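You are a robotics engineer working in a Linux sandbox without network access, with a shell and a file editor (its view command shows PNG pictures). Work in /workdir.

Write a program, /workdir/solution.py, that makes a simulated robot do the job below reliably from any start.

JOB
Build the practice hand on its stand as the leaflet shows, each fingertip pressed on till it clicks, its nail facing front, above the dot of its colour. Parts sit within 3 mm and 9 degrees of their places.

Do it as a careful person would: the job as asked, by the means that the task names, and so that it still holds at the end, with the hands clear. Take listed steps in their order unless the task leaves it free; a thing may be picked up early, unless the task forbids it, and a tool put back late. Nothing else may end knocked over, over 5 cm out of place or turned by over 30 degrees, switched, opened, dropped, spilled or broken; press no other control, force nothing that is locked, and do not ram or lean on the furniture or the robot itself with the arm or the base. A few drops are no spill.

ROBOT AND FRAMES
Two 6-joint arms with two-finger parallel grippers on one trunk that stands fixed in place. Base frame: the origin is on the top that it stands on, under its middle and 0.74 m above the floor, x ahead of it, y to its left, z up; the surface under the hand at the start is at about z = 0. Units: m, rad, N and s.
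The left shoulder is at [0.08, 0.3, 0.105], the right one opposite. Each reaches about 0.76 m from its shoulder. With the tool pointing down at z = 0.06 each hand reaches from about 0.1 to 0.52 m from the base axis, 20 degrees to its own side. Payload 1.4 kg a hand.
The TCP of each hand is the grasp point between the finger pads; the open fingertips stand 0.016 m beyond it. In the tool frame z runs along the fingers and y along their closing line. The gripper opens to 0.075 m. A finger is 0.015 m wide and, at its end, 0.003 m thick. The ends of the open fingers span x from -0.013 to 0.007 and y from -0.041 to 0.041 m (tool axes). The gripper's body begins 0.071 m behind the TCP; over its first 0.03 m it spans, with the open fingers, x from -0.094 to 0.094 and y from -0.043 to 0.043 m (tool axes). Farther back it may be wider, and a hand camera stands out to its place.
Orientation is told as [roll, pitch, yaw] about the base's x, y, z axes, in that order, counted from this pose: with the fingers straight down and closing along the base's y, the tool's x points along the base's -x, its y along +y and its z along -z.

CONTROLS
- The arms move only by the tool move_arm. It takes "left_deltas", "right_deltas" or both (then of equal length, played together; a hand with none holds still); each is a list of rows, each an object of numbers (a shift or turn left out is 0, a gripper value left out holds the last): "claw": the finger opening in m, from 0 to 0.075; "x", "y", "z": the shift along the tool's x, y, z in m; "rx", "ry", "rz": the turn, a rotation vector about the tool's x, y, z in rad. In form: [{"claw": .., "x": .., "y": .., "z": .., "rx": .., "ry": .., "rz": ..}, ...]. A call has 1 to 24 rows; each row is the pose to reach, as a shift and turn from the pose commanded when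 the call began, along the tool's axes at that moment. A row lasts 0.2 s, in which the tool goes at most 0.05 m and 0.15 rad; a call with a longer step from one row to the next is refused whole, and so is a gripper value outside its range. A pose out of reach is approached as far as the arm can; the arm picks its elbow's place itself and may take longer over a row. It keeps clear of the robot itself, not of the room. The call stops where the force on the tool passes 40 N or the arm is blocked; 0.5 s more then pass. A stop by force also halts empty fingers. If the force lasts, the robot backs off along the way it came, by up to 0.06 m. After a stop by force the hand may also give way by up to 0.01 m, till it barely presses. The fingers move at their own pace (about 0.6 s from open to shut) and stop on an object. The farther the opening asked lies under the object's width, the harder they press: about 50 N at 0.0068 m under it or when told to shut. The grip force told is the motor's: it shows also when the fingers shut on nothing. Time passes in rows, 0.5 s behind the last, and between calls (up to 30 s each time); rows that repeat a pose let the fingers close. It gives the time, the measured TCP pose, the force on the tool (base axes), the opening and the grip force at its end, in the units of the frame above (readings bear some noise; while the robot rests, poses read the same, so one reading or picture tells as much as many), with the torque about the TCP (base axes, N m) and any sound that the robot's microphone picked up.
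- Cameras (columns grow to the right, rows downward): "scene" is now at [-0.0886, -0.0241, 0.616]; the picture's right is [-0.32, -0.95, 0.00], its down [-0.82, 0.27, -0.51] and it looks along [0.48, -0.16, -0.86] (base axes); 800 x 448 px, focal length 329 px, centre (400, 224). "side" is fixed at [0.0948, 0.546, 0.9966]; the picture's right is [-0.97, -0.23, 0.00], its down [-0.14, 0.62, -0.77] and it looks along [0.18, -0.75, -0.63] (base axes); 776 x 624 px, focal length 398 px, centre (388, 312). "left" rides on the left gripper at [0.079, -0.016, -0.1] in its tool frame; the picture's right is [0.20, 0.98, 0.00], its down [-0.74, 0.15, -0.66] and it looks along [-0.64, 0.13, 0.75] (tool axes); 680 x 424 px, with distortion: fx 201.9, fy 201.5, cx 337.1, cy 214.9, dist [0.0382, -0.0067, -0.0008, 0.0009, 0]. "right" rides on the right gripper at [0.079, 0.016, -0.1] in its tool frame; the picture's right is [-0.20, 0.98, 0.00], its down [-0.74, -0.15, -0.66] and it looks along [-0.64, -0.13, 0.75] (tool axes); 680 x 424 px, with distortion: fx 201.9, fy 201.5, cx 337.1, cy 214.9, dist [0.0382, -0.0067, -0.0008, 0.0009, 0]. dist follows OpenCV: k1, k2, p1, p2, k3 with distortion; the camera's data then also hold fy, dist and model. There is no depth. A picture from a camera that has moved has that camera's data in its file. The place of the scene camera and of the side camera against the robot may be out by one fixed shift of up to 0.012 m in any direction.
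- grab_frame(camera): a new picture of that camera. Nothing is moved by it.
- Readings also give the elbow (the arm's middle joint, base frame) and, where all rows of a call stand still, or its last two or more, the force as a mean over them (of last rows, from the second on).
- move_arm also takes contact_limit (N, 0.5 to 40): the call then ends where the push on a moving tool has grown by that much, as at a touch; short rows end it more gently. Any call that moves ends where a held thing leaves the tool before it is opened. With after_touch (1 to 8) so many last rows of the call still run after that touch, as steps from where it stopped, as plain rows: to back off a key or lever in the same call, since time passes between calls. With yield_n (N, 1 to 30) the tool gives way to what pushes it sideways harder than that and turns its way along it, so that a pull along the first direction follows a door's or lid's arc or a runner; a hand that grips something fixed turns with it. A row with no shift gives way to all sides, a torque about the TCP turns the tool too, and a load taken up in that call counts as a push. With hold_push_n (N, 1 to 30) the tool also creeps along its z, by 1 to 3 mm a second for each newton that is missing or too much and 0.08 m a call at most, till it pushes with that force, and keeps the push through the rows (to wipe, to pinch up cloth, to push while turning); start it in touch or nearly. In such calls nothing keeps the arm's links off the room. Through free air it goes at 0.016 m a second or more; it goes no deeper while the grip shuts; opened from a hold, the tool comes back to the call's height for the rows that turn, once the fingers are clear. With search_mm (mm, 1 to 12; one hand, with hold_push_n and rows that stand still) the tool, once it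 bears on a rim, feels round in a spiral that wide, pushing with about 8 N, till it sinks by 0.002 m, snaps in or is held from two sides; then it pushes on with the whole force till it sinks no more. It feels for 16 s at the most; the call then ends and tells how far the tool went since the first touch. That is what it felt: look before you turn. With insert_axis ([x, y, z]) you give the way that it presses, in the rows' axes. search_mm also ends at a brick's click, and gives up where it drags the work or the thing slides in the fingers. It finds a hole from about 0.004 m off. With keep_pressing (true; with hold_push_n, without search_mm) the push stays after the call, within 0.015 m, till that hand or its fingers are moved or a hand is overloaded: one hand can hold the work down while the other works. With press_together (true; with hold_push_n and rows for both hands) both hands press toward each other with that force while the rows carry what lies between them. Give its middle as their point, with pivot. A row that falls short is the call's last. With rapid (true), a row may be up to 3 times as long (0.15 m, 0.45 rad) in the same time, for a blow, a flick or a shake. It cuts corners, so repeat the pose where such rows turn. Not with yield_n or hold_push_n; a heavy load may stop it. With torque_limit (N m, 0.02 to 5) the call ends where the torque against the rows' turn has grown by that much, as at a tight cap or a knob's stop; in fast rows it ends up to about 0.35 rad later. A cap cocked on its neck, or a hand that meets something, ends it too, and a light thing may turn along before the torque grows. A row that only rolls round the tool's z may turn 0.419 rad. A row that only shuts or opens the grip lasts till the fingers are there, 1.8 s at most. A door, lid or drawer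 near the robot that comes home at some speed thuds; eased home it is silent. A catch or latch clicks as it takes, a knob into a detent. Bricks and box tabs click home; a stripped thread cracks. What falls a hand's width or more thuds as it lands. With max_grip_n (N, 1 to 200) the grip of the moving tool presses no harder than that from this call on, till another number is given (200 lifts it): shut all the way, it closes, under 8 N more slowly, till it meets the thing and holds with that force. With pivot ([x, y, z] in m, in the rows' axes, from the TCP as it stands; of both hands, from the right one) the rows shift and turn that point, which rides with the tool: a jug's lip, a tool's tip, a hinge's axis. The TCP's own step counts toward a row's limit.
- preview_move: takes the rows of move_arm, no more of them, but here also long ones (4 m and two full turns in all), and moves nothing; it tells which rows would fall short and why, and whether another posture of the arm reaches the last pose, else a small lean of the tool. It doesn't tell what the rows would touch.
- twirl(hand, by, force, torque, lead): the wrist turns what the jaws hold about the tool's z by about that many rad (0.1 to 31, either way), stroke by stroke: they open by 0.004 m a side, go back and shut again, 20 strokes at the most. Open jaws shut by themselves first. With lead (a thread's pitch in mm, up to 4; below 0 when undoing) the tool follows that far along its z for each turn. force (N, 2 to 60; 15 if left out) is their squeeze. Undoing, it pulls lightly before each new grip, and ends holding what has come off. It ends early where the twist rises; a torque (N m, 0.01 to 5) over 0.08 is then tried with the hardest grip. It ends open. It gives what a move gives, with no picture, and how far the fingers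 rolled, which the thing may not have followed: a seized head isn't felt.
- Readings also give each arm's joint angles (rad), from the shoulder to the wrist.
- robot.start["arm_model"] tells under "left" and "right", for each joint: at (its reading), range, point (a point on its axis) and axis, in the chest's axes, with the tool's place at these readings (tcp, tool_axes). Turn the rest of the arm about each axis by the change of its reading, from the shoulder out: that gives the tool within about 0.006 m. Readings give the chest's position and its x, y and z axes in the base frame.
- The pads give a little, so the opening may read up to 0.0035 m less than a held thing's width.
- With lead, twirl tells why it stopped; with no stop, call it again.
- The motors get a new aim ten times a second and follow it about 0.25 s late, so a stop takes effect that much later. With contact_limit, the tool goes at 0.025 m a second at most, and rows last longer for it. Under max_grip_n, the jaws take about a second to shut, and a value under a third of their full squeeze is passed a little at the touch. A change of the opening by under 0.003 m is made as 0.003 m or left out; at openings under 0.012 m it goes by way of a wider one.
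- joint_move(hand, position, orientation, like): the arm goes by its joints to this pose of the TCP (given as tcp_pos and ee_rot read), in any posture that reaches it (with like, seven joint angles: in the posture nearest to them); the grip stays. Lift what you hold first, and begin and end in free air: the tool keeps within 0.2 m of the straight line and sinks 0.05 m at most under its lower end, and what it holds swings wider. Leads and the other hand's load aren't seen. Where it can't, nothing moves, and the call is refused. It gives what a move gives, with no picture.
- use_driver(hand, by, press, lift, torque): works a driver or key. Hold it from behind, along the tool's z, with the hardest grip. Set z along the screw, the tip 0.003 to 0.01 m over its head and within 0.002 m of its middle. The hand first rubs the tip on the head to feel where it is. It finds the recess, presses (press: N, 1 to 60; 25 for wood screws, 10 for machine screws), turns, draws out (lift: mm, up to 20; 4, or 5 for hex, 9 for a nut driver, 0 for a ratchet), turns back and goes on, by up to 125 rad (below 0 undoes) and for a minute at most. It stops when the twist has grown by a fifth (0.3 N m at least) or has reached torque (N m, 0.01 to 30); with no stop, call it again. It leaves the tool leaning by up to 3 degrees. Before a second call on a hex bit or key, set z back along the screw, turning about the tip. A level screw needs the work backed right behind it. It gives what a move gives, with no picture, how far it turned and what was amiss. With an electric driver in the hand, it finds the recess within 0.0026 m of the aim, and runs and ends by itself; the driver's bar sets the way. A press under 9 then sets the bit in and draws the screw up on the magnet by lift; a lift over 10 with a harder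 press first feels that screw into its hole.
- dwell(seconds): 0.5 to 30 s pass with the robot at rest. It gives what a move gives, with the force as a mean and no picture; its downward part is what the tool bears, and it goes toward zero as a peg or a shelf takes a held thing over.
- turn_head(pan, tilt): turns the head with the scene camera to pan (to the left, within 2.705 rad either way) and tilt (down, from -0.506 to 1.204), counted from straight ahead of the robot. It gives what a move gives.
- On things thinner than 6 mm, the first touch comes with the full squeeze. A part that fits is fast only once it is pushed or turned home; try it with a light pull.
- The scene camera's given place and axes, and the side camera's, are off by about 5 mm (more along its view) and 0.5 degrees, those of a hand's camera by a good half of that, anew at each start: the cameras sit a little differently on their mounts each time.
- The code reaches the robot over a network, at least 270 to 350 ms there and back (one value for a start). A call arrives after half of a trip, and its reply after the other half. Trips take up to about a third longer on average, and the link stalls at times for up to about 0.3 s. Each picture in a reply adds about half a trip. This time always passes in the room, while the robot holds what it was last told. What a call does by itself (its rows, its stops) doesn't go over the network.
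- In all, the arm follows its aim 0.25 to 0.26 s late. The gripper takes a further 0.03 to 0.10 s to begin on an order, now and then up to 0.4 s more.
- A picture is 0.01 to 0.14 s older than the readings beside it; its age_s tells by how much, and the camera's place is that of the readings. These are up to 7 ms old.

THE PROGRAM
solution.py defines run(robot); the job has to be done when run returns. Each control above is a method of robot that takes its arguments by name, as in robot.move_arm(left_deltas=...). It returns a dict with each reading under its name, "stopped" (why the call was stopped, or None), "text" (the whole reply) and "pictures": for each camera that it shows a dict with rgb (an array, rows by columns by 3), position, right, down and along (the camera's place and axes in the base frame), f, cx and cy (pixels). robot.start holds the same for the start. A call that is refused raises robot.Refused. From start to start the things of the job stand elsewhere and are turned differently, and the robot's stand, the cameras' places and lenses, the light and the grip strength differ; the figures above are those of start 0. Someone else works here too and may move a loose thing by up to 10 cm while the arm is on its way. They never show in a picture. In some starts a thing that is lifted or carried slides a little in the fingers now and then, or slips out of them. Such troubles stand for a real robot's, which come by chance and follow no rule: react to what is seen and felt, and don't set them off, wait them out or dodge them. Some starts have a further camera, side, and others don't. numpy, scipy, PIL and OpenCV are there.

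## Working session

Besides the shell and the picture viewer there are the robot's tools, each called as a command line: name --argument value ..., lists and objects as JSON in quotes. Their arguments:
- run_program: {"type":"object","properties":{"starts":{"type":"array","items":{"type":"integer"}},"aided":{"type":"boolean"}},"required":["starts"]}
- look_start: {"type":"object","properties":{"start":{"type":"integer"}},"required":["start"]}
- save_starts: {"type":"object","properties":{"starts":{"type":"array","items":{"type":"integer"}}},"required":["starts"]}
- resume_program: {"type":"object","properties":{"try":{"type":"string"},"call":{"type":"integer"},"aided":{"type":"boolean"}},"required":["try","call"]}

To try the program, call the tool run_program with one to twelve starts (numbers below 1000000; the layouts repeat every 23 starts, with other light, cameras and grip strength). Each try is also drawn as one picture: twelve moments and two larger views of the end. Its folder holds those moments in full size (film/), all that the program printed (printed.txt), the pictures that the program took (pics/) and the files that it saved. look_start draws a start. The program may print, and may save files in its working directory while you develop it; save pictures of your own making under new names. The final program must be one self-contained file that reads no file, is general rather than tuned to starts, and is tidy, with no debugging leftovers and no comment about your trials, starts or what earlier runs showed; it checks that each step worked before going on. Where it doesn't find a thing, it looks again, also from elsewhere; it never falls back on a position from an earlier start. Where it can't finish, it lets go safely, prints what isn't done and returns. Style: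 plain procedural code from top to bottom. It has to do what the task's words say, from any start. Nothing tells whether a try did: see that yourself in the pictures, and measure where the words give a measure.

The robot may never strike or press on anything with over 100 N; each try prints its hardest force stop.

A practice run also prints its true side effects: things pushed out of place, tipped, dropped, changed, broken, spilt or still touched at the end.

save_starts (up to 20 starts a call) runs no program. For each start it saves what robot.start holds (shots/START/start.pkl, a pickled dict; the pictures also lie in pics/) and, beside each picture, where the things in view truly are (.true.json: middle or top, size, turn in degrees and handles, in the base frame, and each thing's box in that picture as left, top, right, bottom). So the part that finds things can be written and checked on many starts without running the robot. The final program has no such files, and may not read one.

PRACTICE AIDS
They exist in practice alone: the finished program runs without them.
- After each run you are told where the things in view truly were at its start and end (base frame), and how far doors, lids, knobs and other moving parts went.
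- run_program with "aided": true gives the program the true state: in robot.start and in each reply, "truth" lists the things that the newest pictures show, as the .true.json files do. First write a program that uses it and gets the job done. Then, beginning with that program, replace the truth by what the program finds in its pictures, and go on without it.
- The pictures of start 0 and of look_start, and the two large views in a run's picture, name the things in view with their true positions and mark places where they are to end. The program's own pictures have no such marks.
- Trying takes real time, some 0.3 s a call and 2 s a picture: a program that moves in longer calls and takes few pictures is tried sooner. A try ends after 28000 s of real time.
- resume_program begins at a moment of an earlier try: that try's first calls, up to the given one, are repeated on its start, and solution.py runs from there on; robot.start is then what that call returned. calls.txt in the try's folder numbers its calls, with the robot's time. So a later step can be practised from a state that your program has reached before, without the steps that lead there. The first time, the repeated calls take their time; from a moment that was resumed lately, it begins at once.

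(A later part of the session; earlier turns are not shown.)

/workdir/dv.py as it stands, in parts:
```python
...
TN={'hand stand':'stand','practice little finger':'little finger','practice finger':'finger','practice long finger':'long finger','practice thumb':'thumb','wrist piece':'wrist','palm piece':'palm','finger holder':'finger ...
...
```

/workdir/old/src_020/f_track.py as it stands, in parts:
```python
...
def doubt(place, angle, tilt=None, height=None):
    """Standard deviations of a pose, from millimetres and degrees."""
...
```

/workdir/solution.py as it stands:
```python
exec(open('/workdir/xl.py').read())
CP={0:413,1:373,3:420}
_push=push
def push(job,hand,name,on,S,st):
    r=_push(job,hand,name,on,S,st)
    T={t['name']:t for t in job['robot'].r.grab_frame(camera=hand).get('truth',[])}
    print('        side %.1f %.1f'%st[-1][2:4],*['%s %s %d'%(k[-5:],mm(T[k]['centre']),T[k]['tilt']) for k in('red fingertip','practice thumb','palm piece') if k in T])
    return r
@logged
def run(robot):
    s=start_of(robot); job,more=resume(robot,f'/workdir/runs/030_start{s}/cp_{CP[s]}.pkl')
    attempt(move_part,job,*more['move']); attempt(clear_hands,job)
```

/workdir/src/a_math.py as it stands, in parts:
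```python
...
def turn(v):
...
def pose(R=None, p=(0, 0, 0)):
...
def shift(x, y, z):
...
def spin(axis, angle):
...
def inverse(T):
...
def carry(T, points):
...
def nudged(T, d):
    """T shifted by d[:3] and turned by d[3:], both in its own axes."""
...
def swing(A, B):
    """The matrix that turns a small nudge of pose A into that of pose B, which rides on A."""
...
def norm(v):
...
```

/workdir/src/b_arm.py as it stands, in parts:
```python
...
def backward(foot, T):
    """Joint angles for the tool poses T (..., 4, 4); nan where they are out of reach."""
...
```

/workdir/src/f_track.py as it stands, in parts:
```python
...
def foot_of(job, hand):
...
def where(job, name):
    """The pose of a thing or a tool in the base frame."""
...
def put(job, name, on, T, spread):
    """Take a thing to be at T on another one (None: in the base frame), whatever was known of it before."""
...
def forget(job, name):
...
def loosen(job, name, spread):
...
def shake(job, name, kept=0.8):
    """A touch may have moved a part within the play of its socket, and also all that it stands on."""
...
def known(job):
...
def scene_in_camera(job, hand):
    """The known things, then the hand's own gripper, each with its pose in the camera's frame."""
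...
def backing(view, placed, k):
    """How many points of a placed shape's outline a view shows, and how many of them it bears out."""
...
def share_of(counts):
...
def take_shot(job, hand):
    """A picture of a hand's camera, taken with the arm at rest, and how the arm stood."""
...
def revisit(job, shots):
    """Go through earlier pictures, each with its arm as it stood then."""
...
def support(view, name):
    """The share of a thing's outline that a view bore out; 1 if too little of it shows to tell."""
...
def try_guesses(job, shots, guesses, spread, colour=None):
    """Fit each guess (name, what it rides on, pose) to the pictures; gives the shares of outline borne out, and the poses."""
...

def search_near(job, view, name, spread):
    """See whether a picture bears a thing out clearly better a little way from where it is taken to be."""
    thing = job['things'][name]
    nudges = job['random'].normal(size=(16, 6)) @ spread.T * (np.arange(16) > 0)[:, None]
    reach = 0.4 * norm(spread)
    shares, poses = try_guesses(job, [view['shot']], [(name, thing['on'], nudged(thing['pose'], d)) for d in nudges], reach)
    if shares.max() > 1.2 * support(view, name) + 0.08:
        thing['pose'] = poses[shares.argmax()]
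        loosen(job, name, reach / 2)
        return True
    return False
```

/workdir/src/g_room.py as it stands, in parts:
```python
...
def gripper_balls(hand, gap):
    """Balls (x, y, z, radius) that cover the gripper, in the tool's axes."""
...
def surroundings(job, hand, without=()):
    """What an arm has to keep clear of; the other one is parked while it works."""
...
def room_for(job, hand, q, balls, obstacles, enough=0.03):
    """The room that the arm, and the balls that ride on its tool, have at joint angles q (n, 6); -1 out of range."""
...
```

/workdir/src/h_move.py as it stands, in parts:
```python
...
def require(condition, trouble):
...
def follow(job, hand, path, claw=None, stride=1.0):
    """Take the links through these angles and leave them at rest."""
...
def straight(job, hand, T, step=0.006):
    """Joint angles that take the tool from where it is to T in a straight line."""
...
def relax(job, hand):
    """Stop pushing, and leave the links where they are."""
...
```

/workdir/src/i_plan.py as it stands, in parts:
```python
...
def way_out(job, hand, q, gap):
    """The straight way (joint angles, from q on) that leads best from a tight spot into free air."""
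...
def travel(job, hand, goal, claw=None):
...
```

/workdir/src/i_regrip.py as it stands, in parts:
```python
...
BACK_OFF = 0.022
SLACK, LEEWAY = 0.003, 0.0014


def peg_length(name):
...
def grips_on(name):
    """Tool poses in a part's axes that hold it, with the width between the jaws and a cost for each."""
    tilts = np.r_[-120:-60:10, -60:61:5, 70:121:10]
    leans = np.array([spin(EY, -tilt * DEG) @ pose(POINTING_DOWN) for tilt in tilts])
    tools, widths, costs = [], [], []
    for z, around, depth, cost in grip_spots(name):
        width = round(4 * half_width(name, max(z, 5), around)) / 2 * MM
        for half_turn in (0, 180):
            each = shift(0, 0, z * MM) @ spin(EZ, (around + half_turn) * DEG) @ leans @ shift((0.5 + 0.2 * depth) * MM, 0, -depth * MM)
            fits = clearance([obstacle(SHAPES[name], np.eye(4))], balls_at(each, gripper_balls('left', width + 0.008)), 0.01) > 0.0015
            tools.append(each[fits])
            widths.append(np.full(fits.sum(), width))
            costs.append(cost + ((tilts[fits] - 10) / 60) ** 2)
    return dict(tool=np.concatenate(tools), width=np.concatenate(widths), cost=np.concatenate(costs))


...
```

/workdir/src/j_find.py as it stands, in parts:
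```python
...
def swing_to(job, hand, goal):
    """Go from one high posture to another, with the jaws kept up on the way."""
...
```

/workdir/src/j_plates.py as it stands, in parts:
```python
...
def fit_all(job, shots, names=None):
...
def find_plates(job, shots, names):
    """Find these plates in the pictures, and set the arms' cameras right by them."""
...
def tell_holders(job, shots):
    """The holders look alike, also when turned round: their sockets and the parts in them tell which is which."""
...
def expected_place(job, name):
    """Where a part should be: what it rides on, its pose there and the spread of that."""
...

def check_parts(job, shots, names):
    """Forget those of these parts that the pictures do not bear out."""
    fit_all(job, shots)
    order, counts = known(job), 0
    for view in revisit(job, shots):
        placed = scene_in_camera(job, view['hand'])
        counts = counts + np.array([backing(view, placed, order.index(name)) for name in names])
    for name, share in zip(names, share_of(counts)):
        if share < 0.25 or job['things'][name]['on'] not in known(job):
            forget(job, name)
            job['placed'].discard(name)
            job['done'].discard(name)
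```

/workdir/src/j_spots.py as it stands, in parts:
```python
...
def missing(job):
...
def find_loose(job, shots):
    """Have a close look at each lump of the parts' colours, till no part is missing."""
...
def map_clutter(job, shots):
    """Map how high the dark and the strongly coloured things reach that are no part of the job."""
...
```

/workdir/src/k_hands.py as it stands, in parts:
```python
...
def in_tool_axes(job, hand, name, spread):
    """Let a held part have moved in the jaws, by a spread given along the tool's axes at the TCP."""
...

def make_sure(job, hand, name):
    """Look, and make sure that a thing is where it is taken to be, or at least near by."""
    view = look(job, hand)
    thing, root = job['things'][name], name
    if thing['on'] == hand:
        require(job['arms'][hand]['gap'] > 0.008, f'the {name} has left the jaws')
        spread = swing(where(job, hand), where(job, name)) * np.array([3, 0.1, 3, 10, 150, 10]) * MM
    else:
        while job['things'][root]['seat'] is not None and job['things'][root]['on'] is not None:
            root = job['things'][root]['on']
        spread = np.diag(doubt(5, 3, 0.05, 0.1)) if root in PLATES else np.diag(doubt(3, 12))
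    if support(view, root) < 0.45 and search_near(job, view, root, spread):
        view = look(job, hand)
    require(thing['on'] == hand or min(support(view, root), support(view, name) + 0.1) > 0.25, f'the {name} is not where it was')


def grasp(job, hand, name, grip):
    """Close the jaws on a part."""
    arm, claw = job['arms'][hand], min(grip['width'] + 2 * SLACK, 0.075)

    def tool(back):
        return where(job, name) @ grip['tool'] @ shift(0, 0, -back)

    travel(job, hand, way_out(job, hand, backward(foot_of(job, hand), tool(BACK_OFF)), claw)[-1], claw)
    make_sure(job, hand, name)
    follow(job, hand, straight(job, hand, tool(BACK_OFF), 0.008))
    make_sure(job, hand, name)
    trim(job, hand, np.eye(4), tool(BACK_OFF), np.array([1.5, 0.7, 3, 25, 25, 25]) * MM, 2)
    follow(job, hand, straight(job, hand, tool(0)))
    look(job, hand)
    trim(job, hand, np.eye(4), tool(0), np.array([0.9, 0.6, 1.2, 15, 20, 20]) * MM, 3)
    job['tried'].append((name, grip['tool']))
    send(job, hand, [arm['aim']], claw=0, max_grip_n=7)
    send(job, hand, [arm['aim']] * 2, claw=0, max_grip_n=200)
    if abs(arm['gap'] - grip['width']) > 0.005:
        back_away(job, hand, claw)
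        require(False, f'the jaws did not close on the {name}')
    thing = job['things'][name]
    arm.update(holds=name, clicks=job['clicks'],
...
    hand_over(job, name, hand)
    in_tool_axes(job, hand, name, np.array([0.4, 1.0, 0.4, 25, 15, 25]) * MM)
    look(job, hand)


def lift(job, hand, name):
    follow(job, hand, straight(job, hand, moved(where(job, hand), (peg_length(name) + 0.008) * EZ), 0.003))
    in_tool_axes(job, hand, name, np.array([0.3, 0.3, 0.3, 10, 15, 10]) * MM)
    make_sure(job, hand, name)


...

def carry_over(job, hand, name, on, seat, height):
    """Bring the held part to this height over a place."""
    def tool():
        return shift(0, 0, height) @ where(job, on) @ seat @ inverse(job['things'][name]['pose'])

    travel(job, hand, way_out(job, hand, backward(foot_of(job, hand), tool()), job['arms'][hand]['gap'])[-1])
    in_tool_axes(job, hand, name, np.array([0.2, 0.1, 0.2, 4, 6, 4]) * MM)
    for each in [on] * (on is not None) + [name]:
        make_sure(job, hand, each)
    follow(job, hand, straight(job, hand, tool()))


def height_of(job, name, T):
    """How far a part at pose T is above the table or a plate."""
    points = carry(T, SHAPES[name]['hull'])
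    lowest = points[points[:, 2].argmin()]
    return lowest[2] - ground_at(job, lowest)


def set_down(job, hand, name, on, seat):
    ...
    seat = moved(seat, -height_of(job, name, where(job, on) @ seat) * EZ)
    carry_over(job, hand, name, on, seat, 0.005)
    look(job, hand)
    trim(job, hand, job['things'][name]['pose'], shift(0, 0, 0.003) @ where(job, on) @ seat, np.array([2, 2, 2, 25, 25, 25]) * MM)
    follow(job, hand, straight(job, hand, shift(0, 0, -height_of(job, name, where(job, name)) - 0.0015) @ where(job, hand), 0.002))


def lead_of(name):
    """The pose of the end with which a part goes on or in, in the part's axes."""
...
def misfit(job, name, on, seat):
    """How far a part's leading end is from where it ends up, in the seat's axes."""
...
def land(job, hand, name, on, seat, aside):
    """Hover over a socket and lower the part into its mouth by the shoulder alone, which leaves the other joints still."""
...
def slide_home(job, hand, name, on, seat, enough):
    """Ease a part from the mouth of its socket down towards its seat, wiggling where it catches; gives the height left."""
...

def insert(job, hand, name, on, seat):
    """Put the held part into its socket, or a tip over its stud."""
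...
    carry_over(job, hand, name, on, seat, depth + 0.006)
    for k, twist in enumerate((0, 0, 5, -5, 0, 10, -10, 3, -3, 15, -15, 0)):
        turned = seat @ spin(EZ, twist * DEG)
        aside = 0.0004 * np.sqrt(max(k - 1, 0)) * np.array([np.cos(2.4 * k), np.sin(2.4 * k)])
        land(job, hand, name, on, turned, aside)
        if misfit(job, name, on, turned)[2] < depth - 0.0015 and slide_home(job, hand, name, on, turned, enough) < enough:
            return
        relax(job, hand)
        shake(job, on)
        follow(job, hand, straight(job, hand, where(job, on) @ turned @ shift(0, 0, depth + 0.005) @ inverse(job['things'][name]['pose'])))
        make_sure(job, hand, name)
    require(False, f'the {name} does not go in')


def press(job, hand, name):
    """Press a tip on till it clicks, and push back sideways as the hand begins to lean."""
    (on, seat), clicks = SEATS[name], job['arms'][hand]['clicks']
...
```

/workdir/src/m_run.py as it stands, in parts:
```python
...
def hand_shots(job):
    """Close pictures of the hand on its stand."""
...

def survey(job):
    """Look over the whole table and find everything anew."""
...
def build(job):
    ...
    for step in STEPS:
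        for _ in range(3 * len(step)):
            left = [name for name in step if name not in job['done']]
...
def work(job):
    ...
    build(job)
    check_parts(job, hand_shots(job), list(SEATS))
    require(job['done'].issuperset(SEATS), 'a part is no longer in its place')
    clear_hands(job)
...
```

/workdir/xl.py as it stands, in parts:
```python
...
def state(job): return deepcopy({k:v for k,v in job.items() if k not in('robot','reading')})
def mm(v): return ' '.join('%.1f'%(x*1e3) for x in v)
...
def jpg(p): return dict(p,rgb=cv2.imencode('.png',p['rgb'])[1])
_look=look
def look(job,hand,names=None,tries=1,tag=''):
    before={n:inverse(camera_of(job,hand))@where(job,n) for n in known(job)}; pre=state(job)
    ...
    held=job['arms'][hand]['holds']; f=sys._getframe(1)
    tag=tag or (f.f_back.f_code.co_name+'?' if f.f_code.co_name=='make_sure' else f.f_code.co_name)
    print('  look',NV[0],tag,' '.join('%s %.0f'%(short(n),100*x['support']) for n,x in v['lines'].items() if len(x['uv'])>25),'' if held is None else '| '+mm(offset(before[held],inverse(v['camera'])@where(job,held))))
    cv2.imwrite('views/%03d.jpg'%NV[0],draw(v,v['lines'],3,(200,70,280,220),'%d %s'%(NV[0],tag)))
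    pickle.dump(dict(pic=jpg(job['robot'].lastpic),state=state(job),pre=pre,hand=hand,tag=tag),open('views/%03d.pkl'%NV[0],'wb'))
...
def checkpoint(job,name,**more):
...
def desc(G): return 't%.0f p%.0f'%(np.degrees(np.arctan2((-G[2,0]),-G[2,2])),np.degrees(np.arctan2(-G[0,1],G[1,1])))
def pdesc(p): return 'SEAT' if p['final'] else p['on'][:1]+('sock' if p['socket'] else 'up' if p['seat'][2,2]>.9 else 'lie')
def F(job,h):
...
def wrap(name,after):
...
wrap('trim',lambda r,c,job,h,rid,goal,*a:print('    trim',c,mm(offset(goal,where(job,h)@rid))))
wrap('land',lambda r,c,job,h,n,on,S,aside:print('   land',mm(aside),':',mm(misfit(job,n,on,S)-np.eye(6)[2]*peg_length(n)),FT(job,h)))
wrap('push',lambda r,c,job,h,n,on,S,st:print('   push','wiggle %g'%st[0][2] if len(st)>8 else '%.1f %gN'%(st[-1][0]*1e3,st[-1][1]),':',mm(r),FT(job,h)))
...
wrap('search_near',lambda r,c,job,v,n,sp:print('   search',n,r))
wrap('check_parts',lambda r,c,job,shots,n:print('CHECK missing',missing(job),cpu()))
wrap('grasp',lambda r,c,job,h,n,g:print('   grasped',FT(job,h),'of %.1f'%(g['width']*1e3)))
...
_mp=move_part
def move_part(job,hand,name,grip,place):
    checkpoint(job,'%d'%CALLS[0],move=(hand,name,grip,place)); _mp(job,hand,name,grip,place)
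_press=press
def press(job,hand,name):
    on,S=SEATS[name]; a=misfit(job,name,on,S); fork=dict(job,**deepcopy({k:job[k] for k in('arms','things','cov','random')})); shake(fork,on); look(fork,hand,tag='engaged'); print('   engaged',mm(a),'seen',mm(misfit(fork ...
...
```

```bash
cd /workdir; export OMP_NUM_THREADS=1 OPENBLAS_NUM_THREADS=1; cat > ed.py <<'E'
def sub(f,a,b):
    f='/workdir/'+f; s=open(f).read(); assert s.count(a)==1,(f,a,s.count(a)); open(f,'w').write(s.replace(a,b))
def cut(f,a,b,new):
    f='/workdir/'+f; s=open(f).read(); i=s.index(a); j=s.index(b,i+1) if b else len(s); open(f,'w').write(s[:i]+new+s[j:])
E
python - <<'E'
from ed import *
f='src/f_track.py'
cut(f,"def search_near",None,'''def search_near(job, view, name, spread):
    """See whether a picture bears a thing out clearly better a little way from where it is taken to be."""
    thing, weight = job['things'][name], view['lines'][name]['weight']
    nudges = job['random'].normal(size=(16, 6)) @ spread.T * (np.arange(16) > 0)[:, None]
    reach = 0.4 * norm(spread)
    shares, poses = try_guesses(job, [view['shot']], [(name, thing['on'], nudged(thing['pose'], d)) for d in nudges], reach)
    if shares.max() > 1.15 * share_of(np.array([len(weight), weight.sum()])) + 0.05:
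        thing['pose'] = poses[shares.argmax()]
        loosen(job, name, reach / 2)
        return True
    return False
''')
f='src/k_hands.py'
cut(f,"def make_sure","def grasp",'''def make_sure(job, hand, name):
    """Look, and make sure that a thing is where it is taken to be, or at least near by."""
    view, root = look(job, hand), name
    while job['things'][root]['seat'] is not None and job['things'][root]['on'] is not None:
        root = job['things'][root]['on']
    spread = doubt(5, 3, 0.05, 0.1) if root in PLATES else doubt(3, 12)
    if support(view, root) < 0.45 and search_near(job, view, root, np.diag(spread)):
        view = look(job, hand)
    require(min(support(view, root), support(view, name) + 0.1) > 0.25, f'the {name} is not where it was')


def check_hold(job, hand, name):
    """Look, and make sure that a part is still in the jaws; find it anew if it has slid in them."""
    view, arm = look(job, hand), job['arms'][hand]
    require(arm['gap'] > 0.008, f'the {name} has left the jaws')
    spread = swing(where(job, hand), where(job, name)) * np.array([4, 0.1, 4, 10, 120, 10]) * MM
    if support(view, name) < max(0.35, 0.87 * arm['support']) and search_near(job, view, name, spread):
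        view = look(job, hand)
    arm['support'] = support(view, name)


''')
sub(f,"""np.array([0.4, 1.0, 0.4, 25, 15, 25]) * MM)
    look(job, hand)
""","""np.array([0.4, 1.0, 0.4, 25, 15, 25]) * MM)
    arm['support'] = support(look(job, hand), name)
""")
sub(f,"""10, 15, 10]) * MM)
    make_sure(job, hand, name)""","""10, 15, 10]) * MM)
    check_hold(job, hand, name)""")
cut(f,"def carry_over","def height_of",'''def carry_over(job, hand, name, on, seat, height):
    """Bring the held part to this height over a place."""
    gap = job['arms'][hand]['gap']

    def tool(above):
        return shift(0, 0, above) @ where(job, on) @ seat @ inverse(job['things'][name]['pose'])

    travel(job, hand, way_out(job, hand, backward(foot_of(job, hand), tool(height)), gap)[-1])
    in_tool_axes(job, hand, name, np.array([0.2, 0.1, 0.2, 4, 6, 4]) * MM)
    if on is not None:
        make_sure(job, hand, on)
    check_hold(job, hand, name)
    room = room_for(job, hand, backward(foot_of(job, hand), tool(0)[None]), gripper_balls(hand, gap), surroundings(job, hand))
    require(room > -0.0015, f'there is no room for the gripper as it now holds the {name}')
    follow(job, hand, straight(job, hand, tool(height)))


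''')
sub(f,"""    carry_over(job, hand, name, on, seat, 0.005)
    look(job, hand)
""","""    carry_over(job, hand, name, on, seat, 0.006)
    check_hold(job, hand, name)
""")
sub(f,"""        look(job, hand)
        goal = where(job, on) @ seat @ lead_of(name) @ shift(*aside, depth + height)
""","""        check_hold(job, hand, name)
        goal = shift(*aside) @ where(job, on) @ seat @ lead_of(name) @ shift(0, 0, depth + height)
""")
cut(f,"def insert","def press",'''def insert(job, hand, name, on, seat):
    """Put the held part into its socket, or a tip over its stud; where it misses, try beside that and turned."""
    depth, enough = peg_length(name), 0.006 if on in FINGERS else 0.0012
    carry_over(job, hand, name, on, seat, depth + 0.006)
    tries = np.mgrid[-3:4, -1:2, -3:4].reshape(3, -1).T
    tries = tries[norm(tries * [1, 2.1, 1.05 if name in FINGERS else 2.3]).argsort()]
    for ahead, across, twist in [tries[0], *tries[:15]]:
        turned, closing = seat @ spin(EZ, 6.5 * twist * DEG), where(job, hand)[:3, 1] * [1, 1, 0]
        land(job, hand, name, on, turned, 0.0014 * ahead * np.cross(EZ, closing) + 0.0011 * across * closing)
        if misfit(job, name, on, turned)[2] < depth - 0.0015 and slide_home(job, hand, name, on, turned, enough) < enough:
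            return
        relax(job, hand)
        shake(job, on)
        in_tool_axes(job, hand, name, np.array([0.3, 0.1, 0.3, 5, 15, 5]) * MM)
        follow(job, hand, straight(job, hand, where(job, on) @ turned @ shift(0, 0, depth + 0.005) @ inverse(job['things'][name]['pose'])))
    require(False, f'the {name} does not go in')


''')
f='src/i_regrip.py'
sub(f,"costs.append(cost + ((tilts[fits] - 10) / 60) ** 2)","costs.append(cost + ((tilts[fits] - 10) / 60) ** 2 + 1.5 * np.exp(-((tilts[fits] - END_ON) / 20) ** 2))")
sub(f,"SLACK, LEEWAY = 0.003, 0.0014\n","SLACK, LEEWAY = 0.003, 0.0014\nEND_ON = -40  # at this tilt of the tool its camera looks along a held part, and cannot tell how that leans\n")
f='src/j_plates.py'
cut(f,"def check_parts",None,'''def check_things(job, shots, names):
    """Forget those of these things that the pictures do not bear out."""
    fit_all(job, shots)
    order, counts = known(job), 0
    for view in revisit(job, shots):
        placed = scene_in_camera(job, view['hand'])
        counts = counts + np.array([backing(view, placed, order.index(name)) for name in names])
    for name, share in zip(names, share_of(counts)):
        if share < 0.25 or job['things'][name]['on'] not in (None, *known(job)):
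            forget(job, name)
''')
f='src/m_run.py'
cut(f,"def survey","def move_part",'''def overview(job):
    """Pictures of the whole table, from a little elsewhere each time."""
    aside, shots = np.eye(6)[0] * 0.15 * np.sin(2.4 * job['surveys']), []
    job['surveys'] += 1
    for hand in HANDS:
        for q in SURVEYS[hand]:
            swing_to(job, hand, q + aside)
            shots.append(take_shot(job, hand))
        swing_to(job, hand, PARKED[hand])
    return shots


def survey(job):
    """Look over the table, keep what is still where it was, and find everything else."""
    shots = overview(job)
    if job['tried'] and job['tried'][-1][0] not in job['placed']:
        forget(job, job['tried'][-1][0])
    for name in known(job):
        loosen(job, name, doubt(2, 1, 0, 0) if name in PLATES else doubt(0.5, 1))
    if known(job):
        check_things(job, shots, known(job))
    lost = [name for name in PLATES if name not in known(job)]
    if lost:
        find_plates(job, shots, lost)
        require(set(PLATES) <= set(known(job)), 'the leaflet, the stand or a holder is not seen')
    if set(lost) & set(HOLDERS):
        tell_holders(job, shots)
    doubtful, job['room'] = missing(job), []
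    for name in doubtful:
        put(job, name, *expected_place(job, name))
    map_clutter(job, shots)
    if doubtful:
        check_things(job, shots + (hand_shots(job) if job['placed'].intersection(doubtful) else []), doubtful)
    strike_off_lost(job)
    find_loose(job, shots)


def strike_off_lost(job):
    for record in (job['placed'], job['done']):
        record.intersection_update(known(job))


''')
sub(f,"range(3 * len(step))","range(5 * len(step))")
sub(f,"    check_parts(job, hand_shots(job), list(SEATS))\n","    check_things(job, hand_shots(job), list(SEATS))\n    strike_off_lost(job)\n")
f='xl.py'
sub(f,"wrap('check_parts'","wrap('check_things'")
sub(f,"else p['on'][:1]+","else str(p['on'])[:1]+")
sub(f,"print('   land',mm(aside),':',","print('   land',mm(aside[:2]),':',")
sub(f,"f.f_code.co_name=='make_sure'","f.f_code.co_name in('make_sure','check_hold')")
sub(f,"inverse(v['camera'])@where(job,held))))\n","inverse(v['camera'])@where(job,held)))+terr(job,held))\n")
sub(f,"_look=look\n",'''def terr(job,name):
    "error of a held part against the truth, relative to a plate in view"
    T=job['robot'].truth or []
    for ref in('stand','finger holder','palm holder'):
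        r=[t for t in T if TN.get(t['name'])==ref]; c=[t for t in T if TN.get(t['name'])==name or TN.get(t['name'])=='finger' and name in('ring finger','index finger')]
        if r and c:
            P=where(job,ref); H=SHAPES[name]['hull']; mid=(H.min(0)+H.max(0))/2; est=carry(inverse(P)@where(job,name),mid)
            if norm(est[:2])>.17: continue
            Q=pose(turn(EZ*r[0]['yaw']*DEG),[*r[0]['centre'][:2],PLATES[ref]*MM]); t=min(c,key=lambda t:norm(carry(inverse(Q),np.array(t['centre']))-est))
            R=(inverse(P)@where(job,name))[:3,:3]; yaw=(np.arctan2(R[1,0],R[0,0])/DEG-(t['yaw']-r[0]['yaw'])+90)%180-90
            return ' ERR %s tilt %.0f/%d yaw %.0f'%(mm(est-carry(inverse(Q),np.array(t['centre']))),np.arccos(R[2,2])/DEG,t['tilt'],yaw)
    return ''
_look=look
''')
sub(f,"_press=press\n","_ov=overview\ndef overview(job):\n    checkpoint(job,'%d'%CALLS[0]); sh=_ov(job); pickle.dump((state(job),[dict(s,picture=jpg(s['picture'])) for s in sh]),open('survey%d.pkl'%job['surveys'],'wb')); return sh\n_press=press\n")
E
cp old/stub_full.py solution.py; python -c "exec(open('xl.py').read())"; du -sh runs; df -h . | tail -1
```

```text
3.0G	runs
/dev/vda        252G  5.0G   77G   7% /
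```

```bash
cd /workdir; ls; wc -l src/*; cat solution.py; ls runs | tail -20
```

```text
__pycache__
armdata.pkl
armfit.py
armfit2.py
armfit3.py
ba.py
ba0.pkl
ba1.pkl
body1.pkl
calib.py
calib2.py
cams0.pkl
cv.py
dev.py
dv.py
ed.py
gripcams.pkl
gv.pkl
lg.py
lib0.py
mkviews.py
o1
o2
old
par.json
pics
pl.sh
rp.py
rs.py
runs
sba.py
shapes0.py
shots
showpar.py
solution.py
src
st
start0
sv.py
sv1.pkl
sv2.pkl
sv_last.pkl
svv.py
t1.py
t10.py
t11.py
t12.py
t13.py
t14.py
t15.py
t16.py
t17.py
t18.py
t19.py
t2.py
t20.py
t21.py
t22.py
t23.py
t3.py
t4.py
t5.py
t6.py
t7.py
t8.py
t9.py
tl.py
truth.py
tv.py
v
views0.pkl
views1.pkl
xl.py
zv.py
   82 src/a_math.py
   87 src/b_arm.py
  162 src/c_sight.py
   37 src/d_view.py
  133 src/e_shapes.py
  329 src/f_track.py
  126 src/g_room.py
  123 src/h_move.py
   99 src/i_plan.py
  135 src/i_regrip.py
   40 src/j_find.py
  155 src/j_plates.py
  162 src/j_spots.py
  220 src/k_hands.py
  116 src/m_run.py
 2006 total
exec(open('/workdir/xl.py').read())
run=logged(run)
026_start15
026_start16
026_start17
026_start18
026_start19
026_start21
026_start22
026_start43
027_start19
027_start2
028_start19
028_start2
029_start19
030_start0
030_start1
030_start3
030_start4
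031_start3
032_start1
033_start0
```

```bash
cd /workdir; cat src/k_hands.py
```

```text
# ---------------------------------------------------------------- taking a part and putting it in its place

def in_tool_axes(job, hand, name, spread):
    """Let a held part have moved in the jaws, by a spread given along the tool's axes at the TCP."""
    at, change = job['things'][name]['at'], swing(where(job, hand), where(job, name))
    job['cov'][at, at] += change @ np.diag(spread ** 2) @ change.T


def make_sure(job, hand, name):
    """Look, and make sure that a thing is where it is taken to be, or at least near by."""
    view, root = look(job, hand), name
    while job['things'][root]['seat'] is not None and job['things'][root]['on'] is not None:
        root = job['things'][root]['on']
    spread = doubt(5, 3, 0.05, 0.1) if root in PLATES else doubt(3, 12)
    if support(view, root) < 0.45 and search_near(job, view, root, np.diag(spread)):
        view = look(job, hand)
    require(min(support(view, root), support(view, name) + 0.1) > 0.25, f'the {name} is not where it was')


def check_hold(job, hand, name):
    """Look, and make sure that a part is still in the jaws; find it anew if it has slid in them."""
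    view, arm = look(job, hand), job['arms'][hand]
    require(arm['gap'] > 0.008, f'the {name} has left the jaws')
    spread = swing(where(job, hand), where(job, name)) * np.array([4, 0.1, 4, 10, 120, 10]) * MM
    if support(view, name) < max(0.35, 0.87 * arm['support']) and search_near(job, view, name, spread):
        view = look(job, hand)
    arm['support'] = support(view, name)


def grasp(job, hand, name, grip):
    """Close the jaws on a part."""
    arm, claw = job['arms'][hand], min(grip['width'] + 2 * SLACK, 0.075)

    def tool(back):
        return where(job, name) @ grip['tool'] @ shift(0, 0, -back)

    travel(job, hand, way_out(job, hand, backward(foot_of(job, hand), tool(BACK_OFF)), claw)[-1], claw)
    make_sure(job, hand, name)
    follow(job, hand, straight(job, hand, tool(BACK_OFF), 0.008))
    make_sure(job, hand, name)
    trim(job, hand, np.eye(4), tool(BACK_OFF), np.array([1.5, 0.7, 3, 25, 25, 25]) * MM, 2)
    follow(job, hand, straight(job, hand, tool(0)))
    look(job, hand)
    trim(job, hand, np.eye(4), tool(0), np.array([0.9, 0.6, 1.2, 15, 20, 20]) * MM, 3)
    job['tried'].append((name, grip['tool']))
    send(job, hand, [arm['aim']], claw=0, max_grip_n=7)
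    send(job, hand, [arm['aim']] * 2, claw=0, max_grip_n=200)
    if abs(arm['gap'] - grip['width']) > 0.005:
        back_away(job, hand, claw)
        require(False, f'the jaws did not close on the {name}')
    thing = job['things'][name]
    arm.update(holds=name, clicks=job['clicks'],
               haven=dict(on=thing['on'], seat=thing['pose'], socket=thing['on'] is not None and thing['seat'] is not None, final=False))
    hand_over(job, name, hand)
    in_tool_axes(job, hand, name, np.array([0.4, 1.0, 0.4, 25, 15, 25]) * MM)
    arm['support'] = support(look(job, hand), name)


def lift(job, hand, name):
    follow(job, hand, straight(job, hand, moved(where(job, hand), (peg_length(name) + 0.008) * EZ), 0.003))
    in_tool_axes(job, hand, name, np.array([0.3, 0.3, 0.3, 10, 15, 10]) * MM)
    check_hold(job, hand, name)


def back_away(job, hand, claw):
    """Open the jaws and draw back."""
    arm = job['arms'][hand]
    relax(job, hand)
    send(job, hand, [arm['aim']] * 2, claw=claw)
    follow(job, hand, straight(job, hand, where(job, hand) @ shift(0, 0, -BACK_OFF), 0.005))


def carry_over(job, hand, name, on, seat, height):
    """Bring the held part to this height over a place."""
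    gap = job['arms'][hand]['gap']

    def tool(above):
        return shift(0, 0, above) @ where(job, on) @ seat @ inverse(job['things'][name]['pose'])

    travel(job, hand, way_out(job, hand, backward(foot_of(job, hand), tool(height)), gap)[-1])
    in_tool_axes(job, hand, name, np.array([0.2, 0.1, 0.2, 4, 6, 4]) * MM)
    if on is not None:
        make_sure(job, hand, on)
    check_hold(job, hand, name)
    room = room_for(job, hand, backward(foot_of(job, hand), tool(0)[None]), gripper_balls(hand, gap), surroundings(job, hand))
    require(room > -0.0015, f'there is no room for the gripper as it now holds the {name}')
    follow(job, hand, straight(job, hand, tool(height)))


def height_of(job, name, T):
    """How far a part at pose T is above the table or a plate."""
    points = carry(T, SHAPES[name]['hull'])
    lowest = points[points[:, 2].argmin()]
    return lowest[2] - ground_at(job, lowest)


def set_down(job, hand, name, on, seat):
    """Stand or lay the held part on the table or a holder's top."""
    seat = moved(seat, -height_of(job, name, where(job, on) @ seat) * EZ)
    carry_over(job, hand, name, on, seat, 0.006)
    check_hold(job, hand, name)
    trim(job, hand, job['things'][name]['pose'], shift(0, 0, 0.003) @ where(job, on) @ seat, np.array([2, 2, 2, 25, 25, 25]) * MM)
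    follow(job, hand, straight(job, hand, shift(0, 0, -height_of(job, name, where(job, name)) - 0.0015) @ where(job, hand), 0.002))


def lead_of(name):
    """The pose of the end with which a part goes on or in, in the part's axes."""
    return shift(0, 0, 0 if name in TIPS else -peg_length(name))


def misfit(job, name, on, seat):
    """How far a part's leading end is from where it ends up, in the seat's axes."""
    return offset(where(job, on) @ seat @ lead_of(name), where(job, name) @ lead_of(name))


def land(job, hand, name, on, seat, aside):
    """Hover over a socket and lower the part into its mouth by the shoulder alone, which leaves the other joints still."""
    depth, foot = peg_length(name), foot_of(job, hand)
    for height in (0.003, 0.002):
        check_hold(job, hand, name)
        goal = shift(*aside) @ where(job, on) @ seat @ lead_of(name) @ shift(0, 0, depth + height)
        sinking = joint_slopes(foot, joints_of(job, hand), goal)[:, 1]
        sinking = sinking / -sinking[2]
        riding = job['things'][name]['pose'] @ lead_of(name)
        trim(job, hand, riding, nudged(goal, -(height + 0.001) * sinking * [1, 1, 0, 1, 1, 1]), np.array([0.35, 0.35, 1.0, 12, 12, 20]) * MM)
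    q = joints_of(job, hand)
    turn_by = (misfit(job, name, on, seat)[2] - depth + 0.004) / -joint_slopes(foot, q, goal)[2, 1]
    follow(job, hand, [q + np.eye(6)[1] * turn_by * share for share in (0.5, 1)])


def slant_for(name):
    """A plumb push on a tip beside the wrist would tip the hand over: the share of it to add towards the wrist."""
    return -0.26 * (name == 'red tip')


def push(job, hand, name, on, seat, steps):
    """Push a held part along its seat's axis: each step is a height, a downward force, two sideways forces and a twist."""
    end, slant = where(job, on) @ seat @ lead_of(name), slant_for(name) * (on in FINGERS)
    bear(job, hand, job['things'][name]['pose'] @ lead_of(name),
         [(end @ shift(0, 0, height), np.array([x + slant * down, y, -down, 0, 0, twist])) for height, down, x, y, twist in steps])
    return misfit(job, name, on, seat)


def slide_home(job, hand, name, on, seat, enough):
    """Ease a part from the mouth of its socket down towards its seat, wiggling where it catches; gives the height left."""
    now, wiggles = misfit(job, name, on, seat), [1.5, 2.5, 3.5, 5]
    while now[2] > enough and norm(now[:2]) < 0.004:
        before, low = now[2], max(now[2] - 0.005, -0.002)
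        now = push(job, hand, name, on, seat, [((before + low) / 2, 1, 0, 0, 0)] + [(low, 2, 0, 0, 0)] * 2)
        if now[2] > max(enough, before - 0.0012):
            if not wiggles:
                break
            force, low = wiggles.pop(0), now[2] - 0.003
            rounds = np.repeat([0, 180, 90, 270, 45, 225, 135, 315], 2) * DEG
            now = push(job, hand, name, on, seat, [(low, 3, force * np.cos(t), force * np.sin(t), 0.1 * force * np.sin(2 * t + 1)) for t in rounds] + [(low, 3, 0, 0, 0)] * 2)
    return now[2]


def insert(job, hand, name, on, seat):
    """Put the held part into its socket, or a tip over its stud; where it misses, try beside that and turned."""
    depth, enough = peg_length(name), 0.006 if on in FINGERS else 0.0012
    carry_over(job, hand, name, on, seat, depth + 0.006)
    tries = np.mgrid[-3:4, -1:2, -3:4].reshape(3, -1).T
    tries = tries[norm(tries * [1, 2.1, 1.05 if name in FINGERS else 2.3]).argsort()]
    for ahead, across, twist in [tries[0], *tries[:15]]:
        turned, closing = seat @ spin(EZ, 6.5 * twist * DEG), where(job, hand)[:3, 1] * [1, 1, 0]
        land(job, hand, name, on, turned, 0.0014 * ahead * np.cross(EZ, closing) + 0.0011 * across * closing)
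        if misfit(job, name, on, turned)[2] < depth - 0.0015 and slide_home(job, hand, name, on, turned, enough) < enough:
            return
        relax(job, hand)
        shake(job, on)
        in_tool_axes(job, hand, name, np.array([0.3, 0.1, 0.3, 5, 15, 5]) * MM)
        follow(job, hand, straight(job, hand, where(job, on) @ turned @ shift(0, 0, depth + 0.005) @ inverse(job['things'][name]['pose'])))
    require(False, f'the {name} does not go in')


def press(job, hand, name):
    """Press a tip on till it clicks, and push back sideways as the hand begins to lean."""
    (on, seat), clicks = SEATS[name], job['arms'][hand]['clicks']
    now, side = misfit(job, name, on, seat), np.zeros(2)
    for force in np.arange(5, 33, 1.5):
        if job['clicks'] == clicks:
            astray = now[:2] + 0.0005 * slant_for(name) * force * EX[:2]
            side = np.clip(side - 250 * astray, -0.25 * force, 0.25 * force)
            now = push(job, hand, name, on, seat, [(now[2] - 0.002, force, *side, 0)] * 3)
    require(job['clicks'] > clicks, f'the {name} does not click')


def let_go(job, hand, name, place):
    """Leave the held part at its place."""
    arm, on = job['arms'][hand], place['on']
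    if place['socket']:
        put(job, name, *(expected_place(job, name) if place['final'] else (on, place['seat'], IN_SOCKET)))
        shake(job, on)
    else:
        hand_over(job, name, on)
        job['things'][name]['pose'] = moved(job['things'][name]['pose'], -height_of(job, name, where(job, name)) * EZ)
        loosen(job, name, doubt(1.5, 4))
    arm['holds'] = None
    back_away(job, hand, arm['gap'] + 0.0008 + 2 * (LEEWAY if place['final'] else SLACK))
    make_sure(job, hand, name)


def put_back(job, hand):
    """Get rid of a part that has not got home: it stays on its stud, or goes back to where it came from."""
    arm = job['arms'][hand]
    name, place = arm['holds'], arm['haven']
    if arm['gap'] > 0.008 and not place['final']:
        attempt(lift, job, hand, name)
        if not (place['socket'] and attempt(insert, job, hand, name, place['on'], place['seat'])):
            place = dict(place, socket=False)
            attempt(set_down, job, hand, name, place['on'], place['seat'])
    if arm['gap'] > 0.008:
        require(place['socket'] or height_of(job, name, where(job, name)) < 0.01, f'the {name} cannot be put down')
        attempt(let_go, job, hand, name, place)
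    else:
        forget(job, name)
        arm['holds'] = None
```

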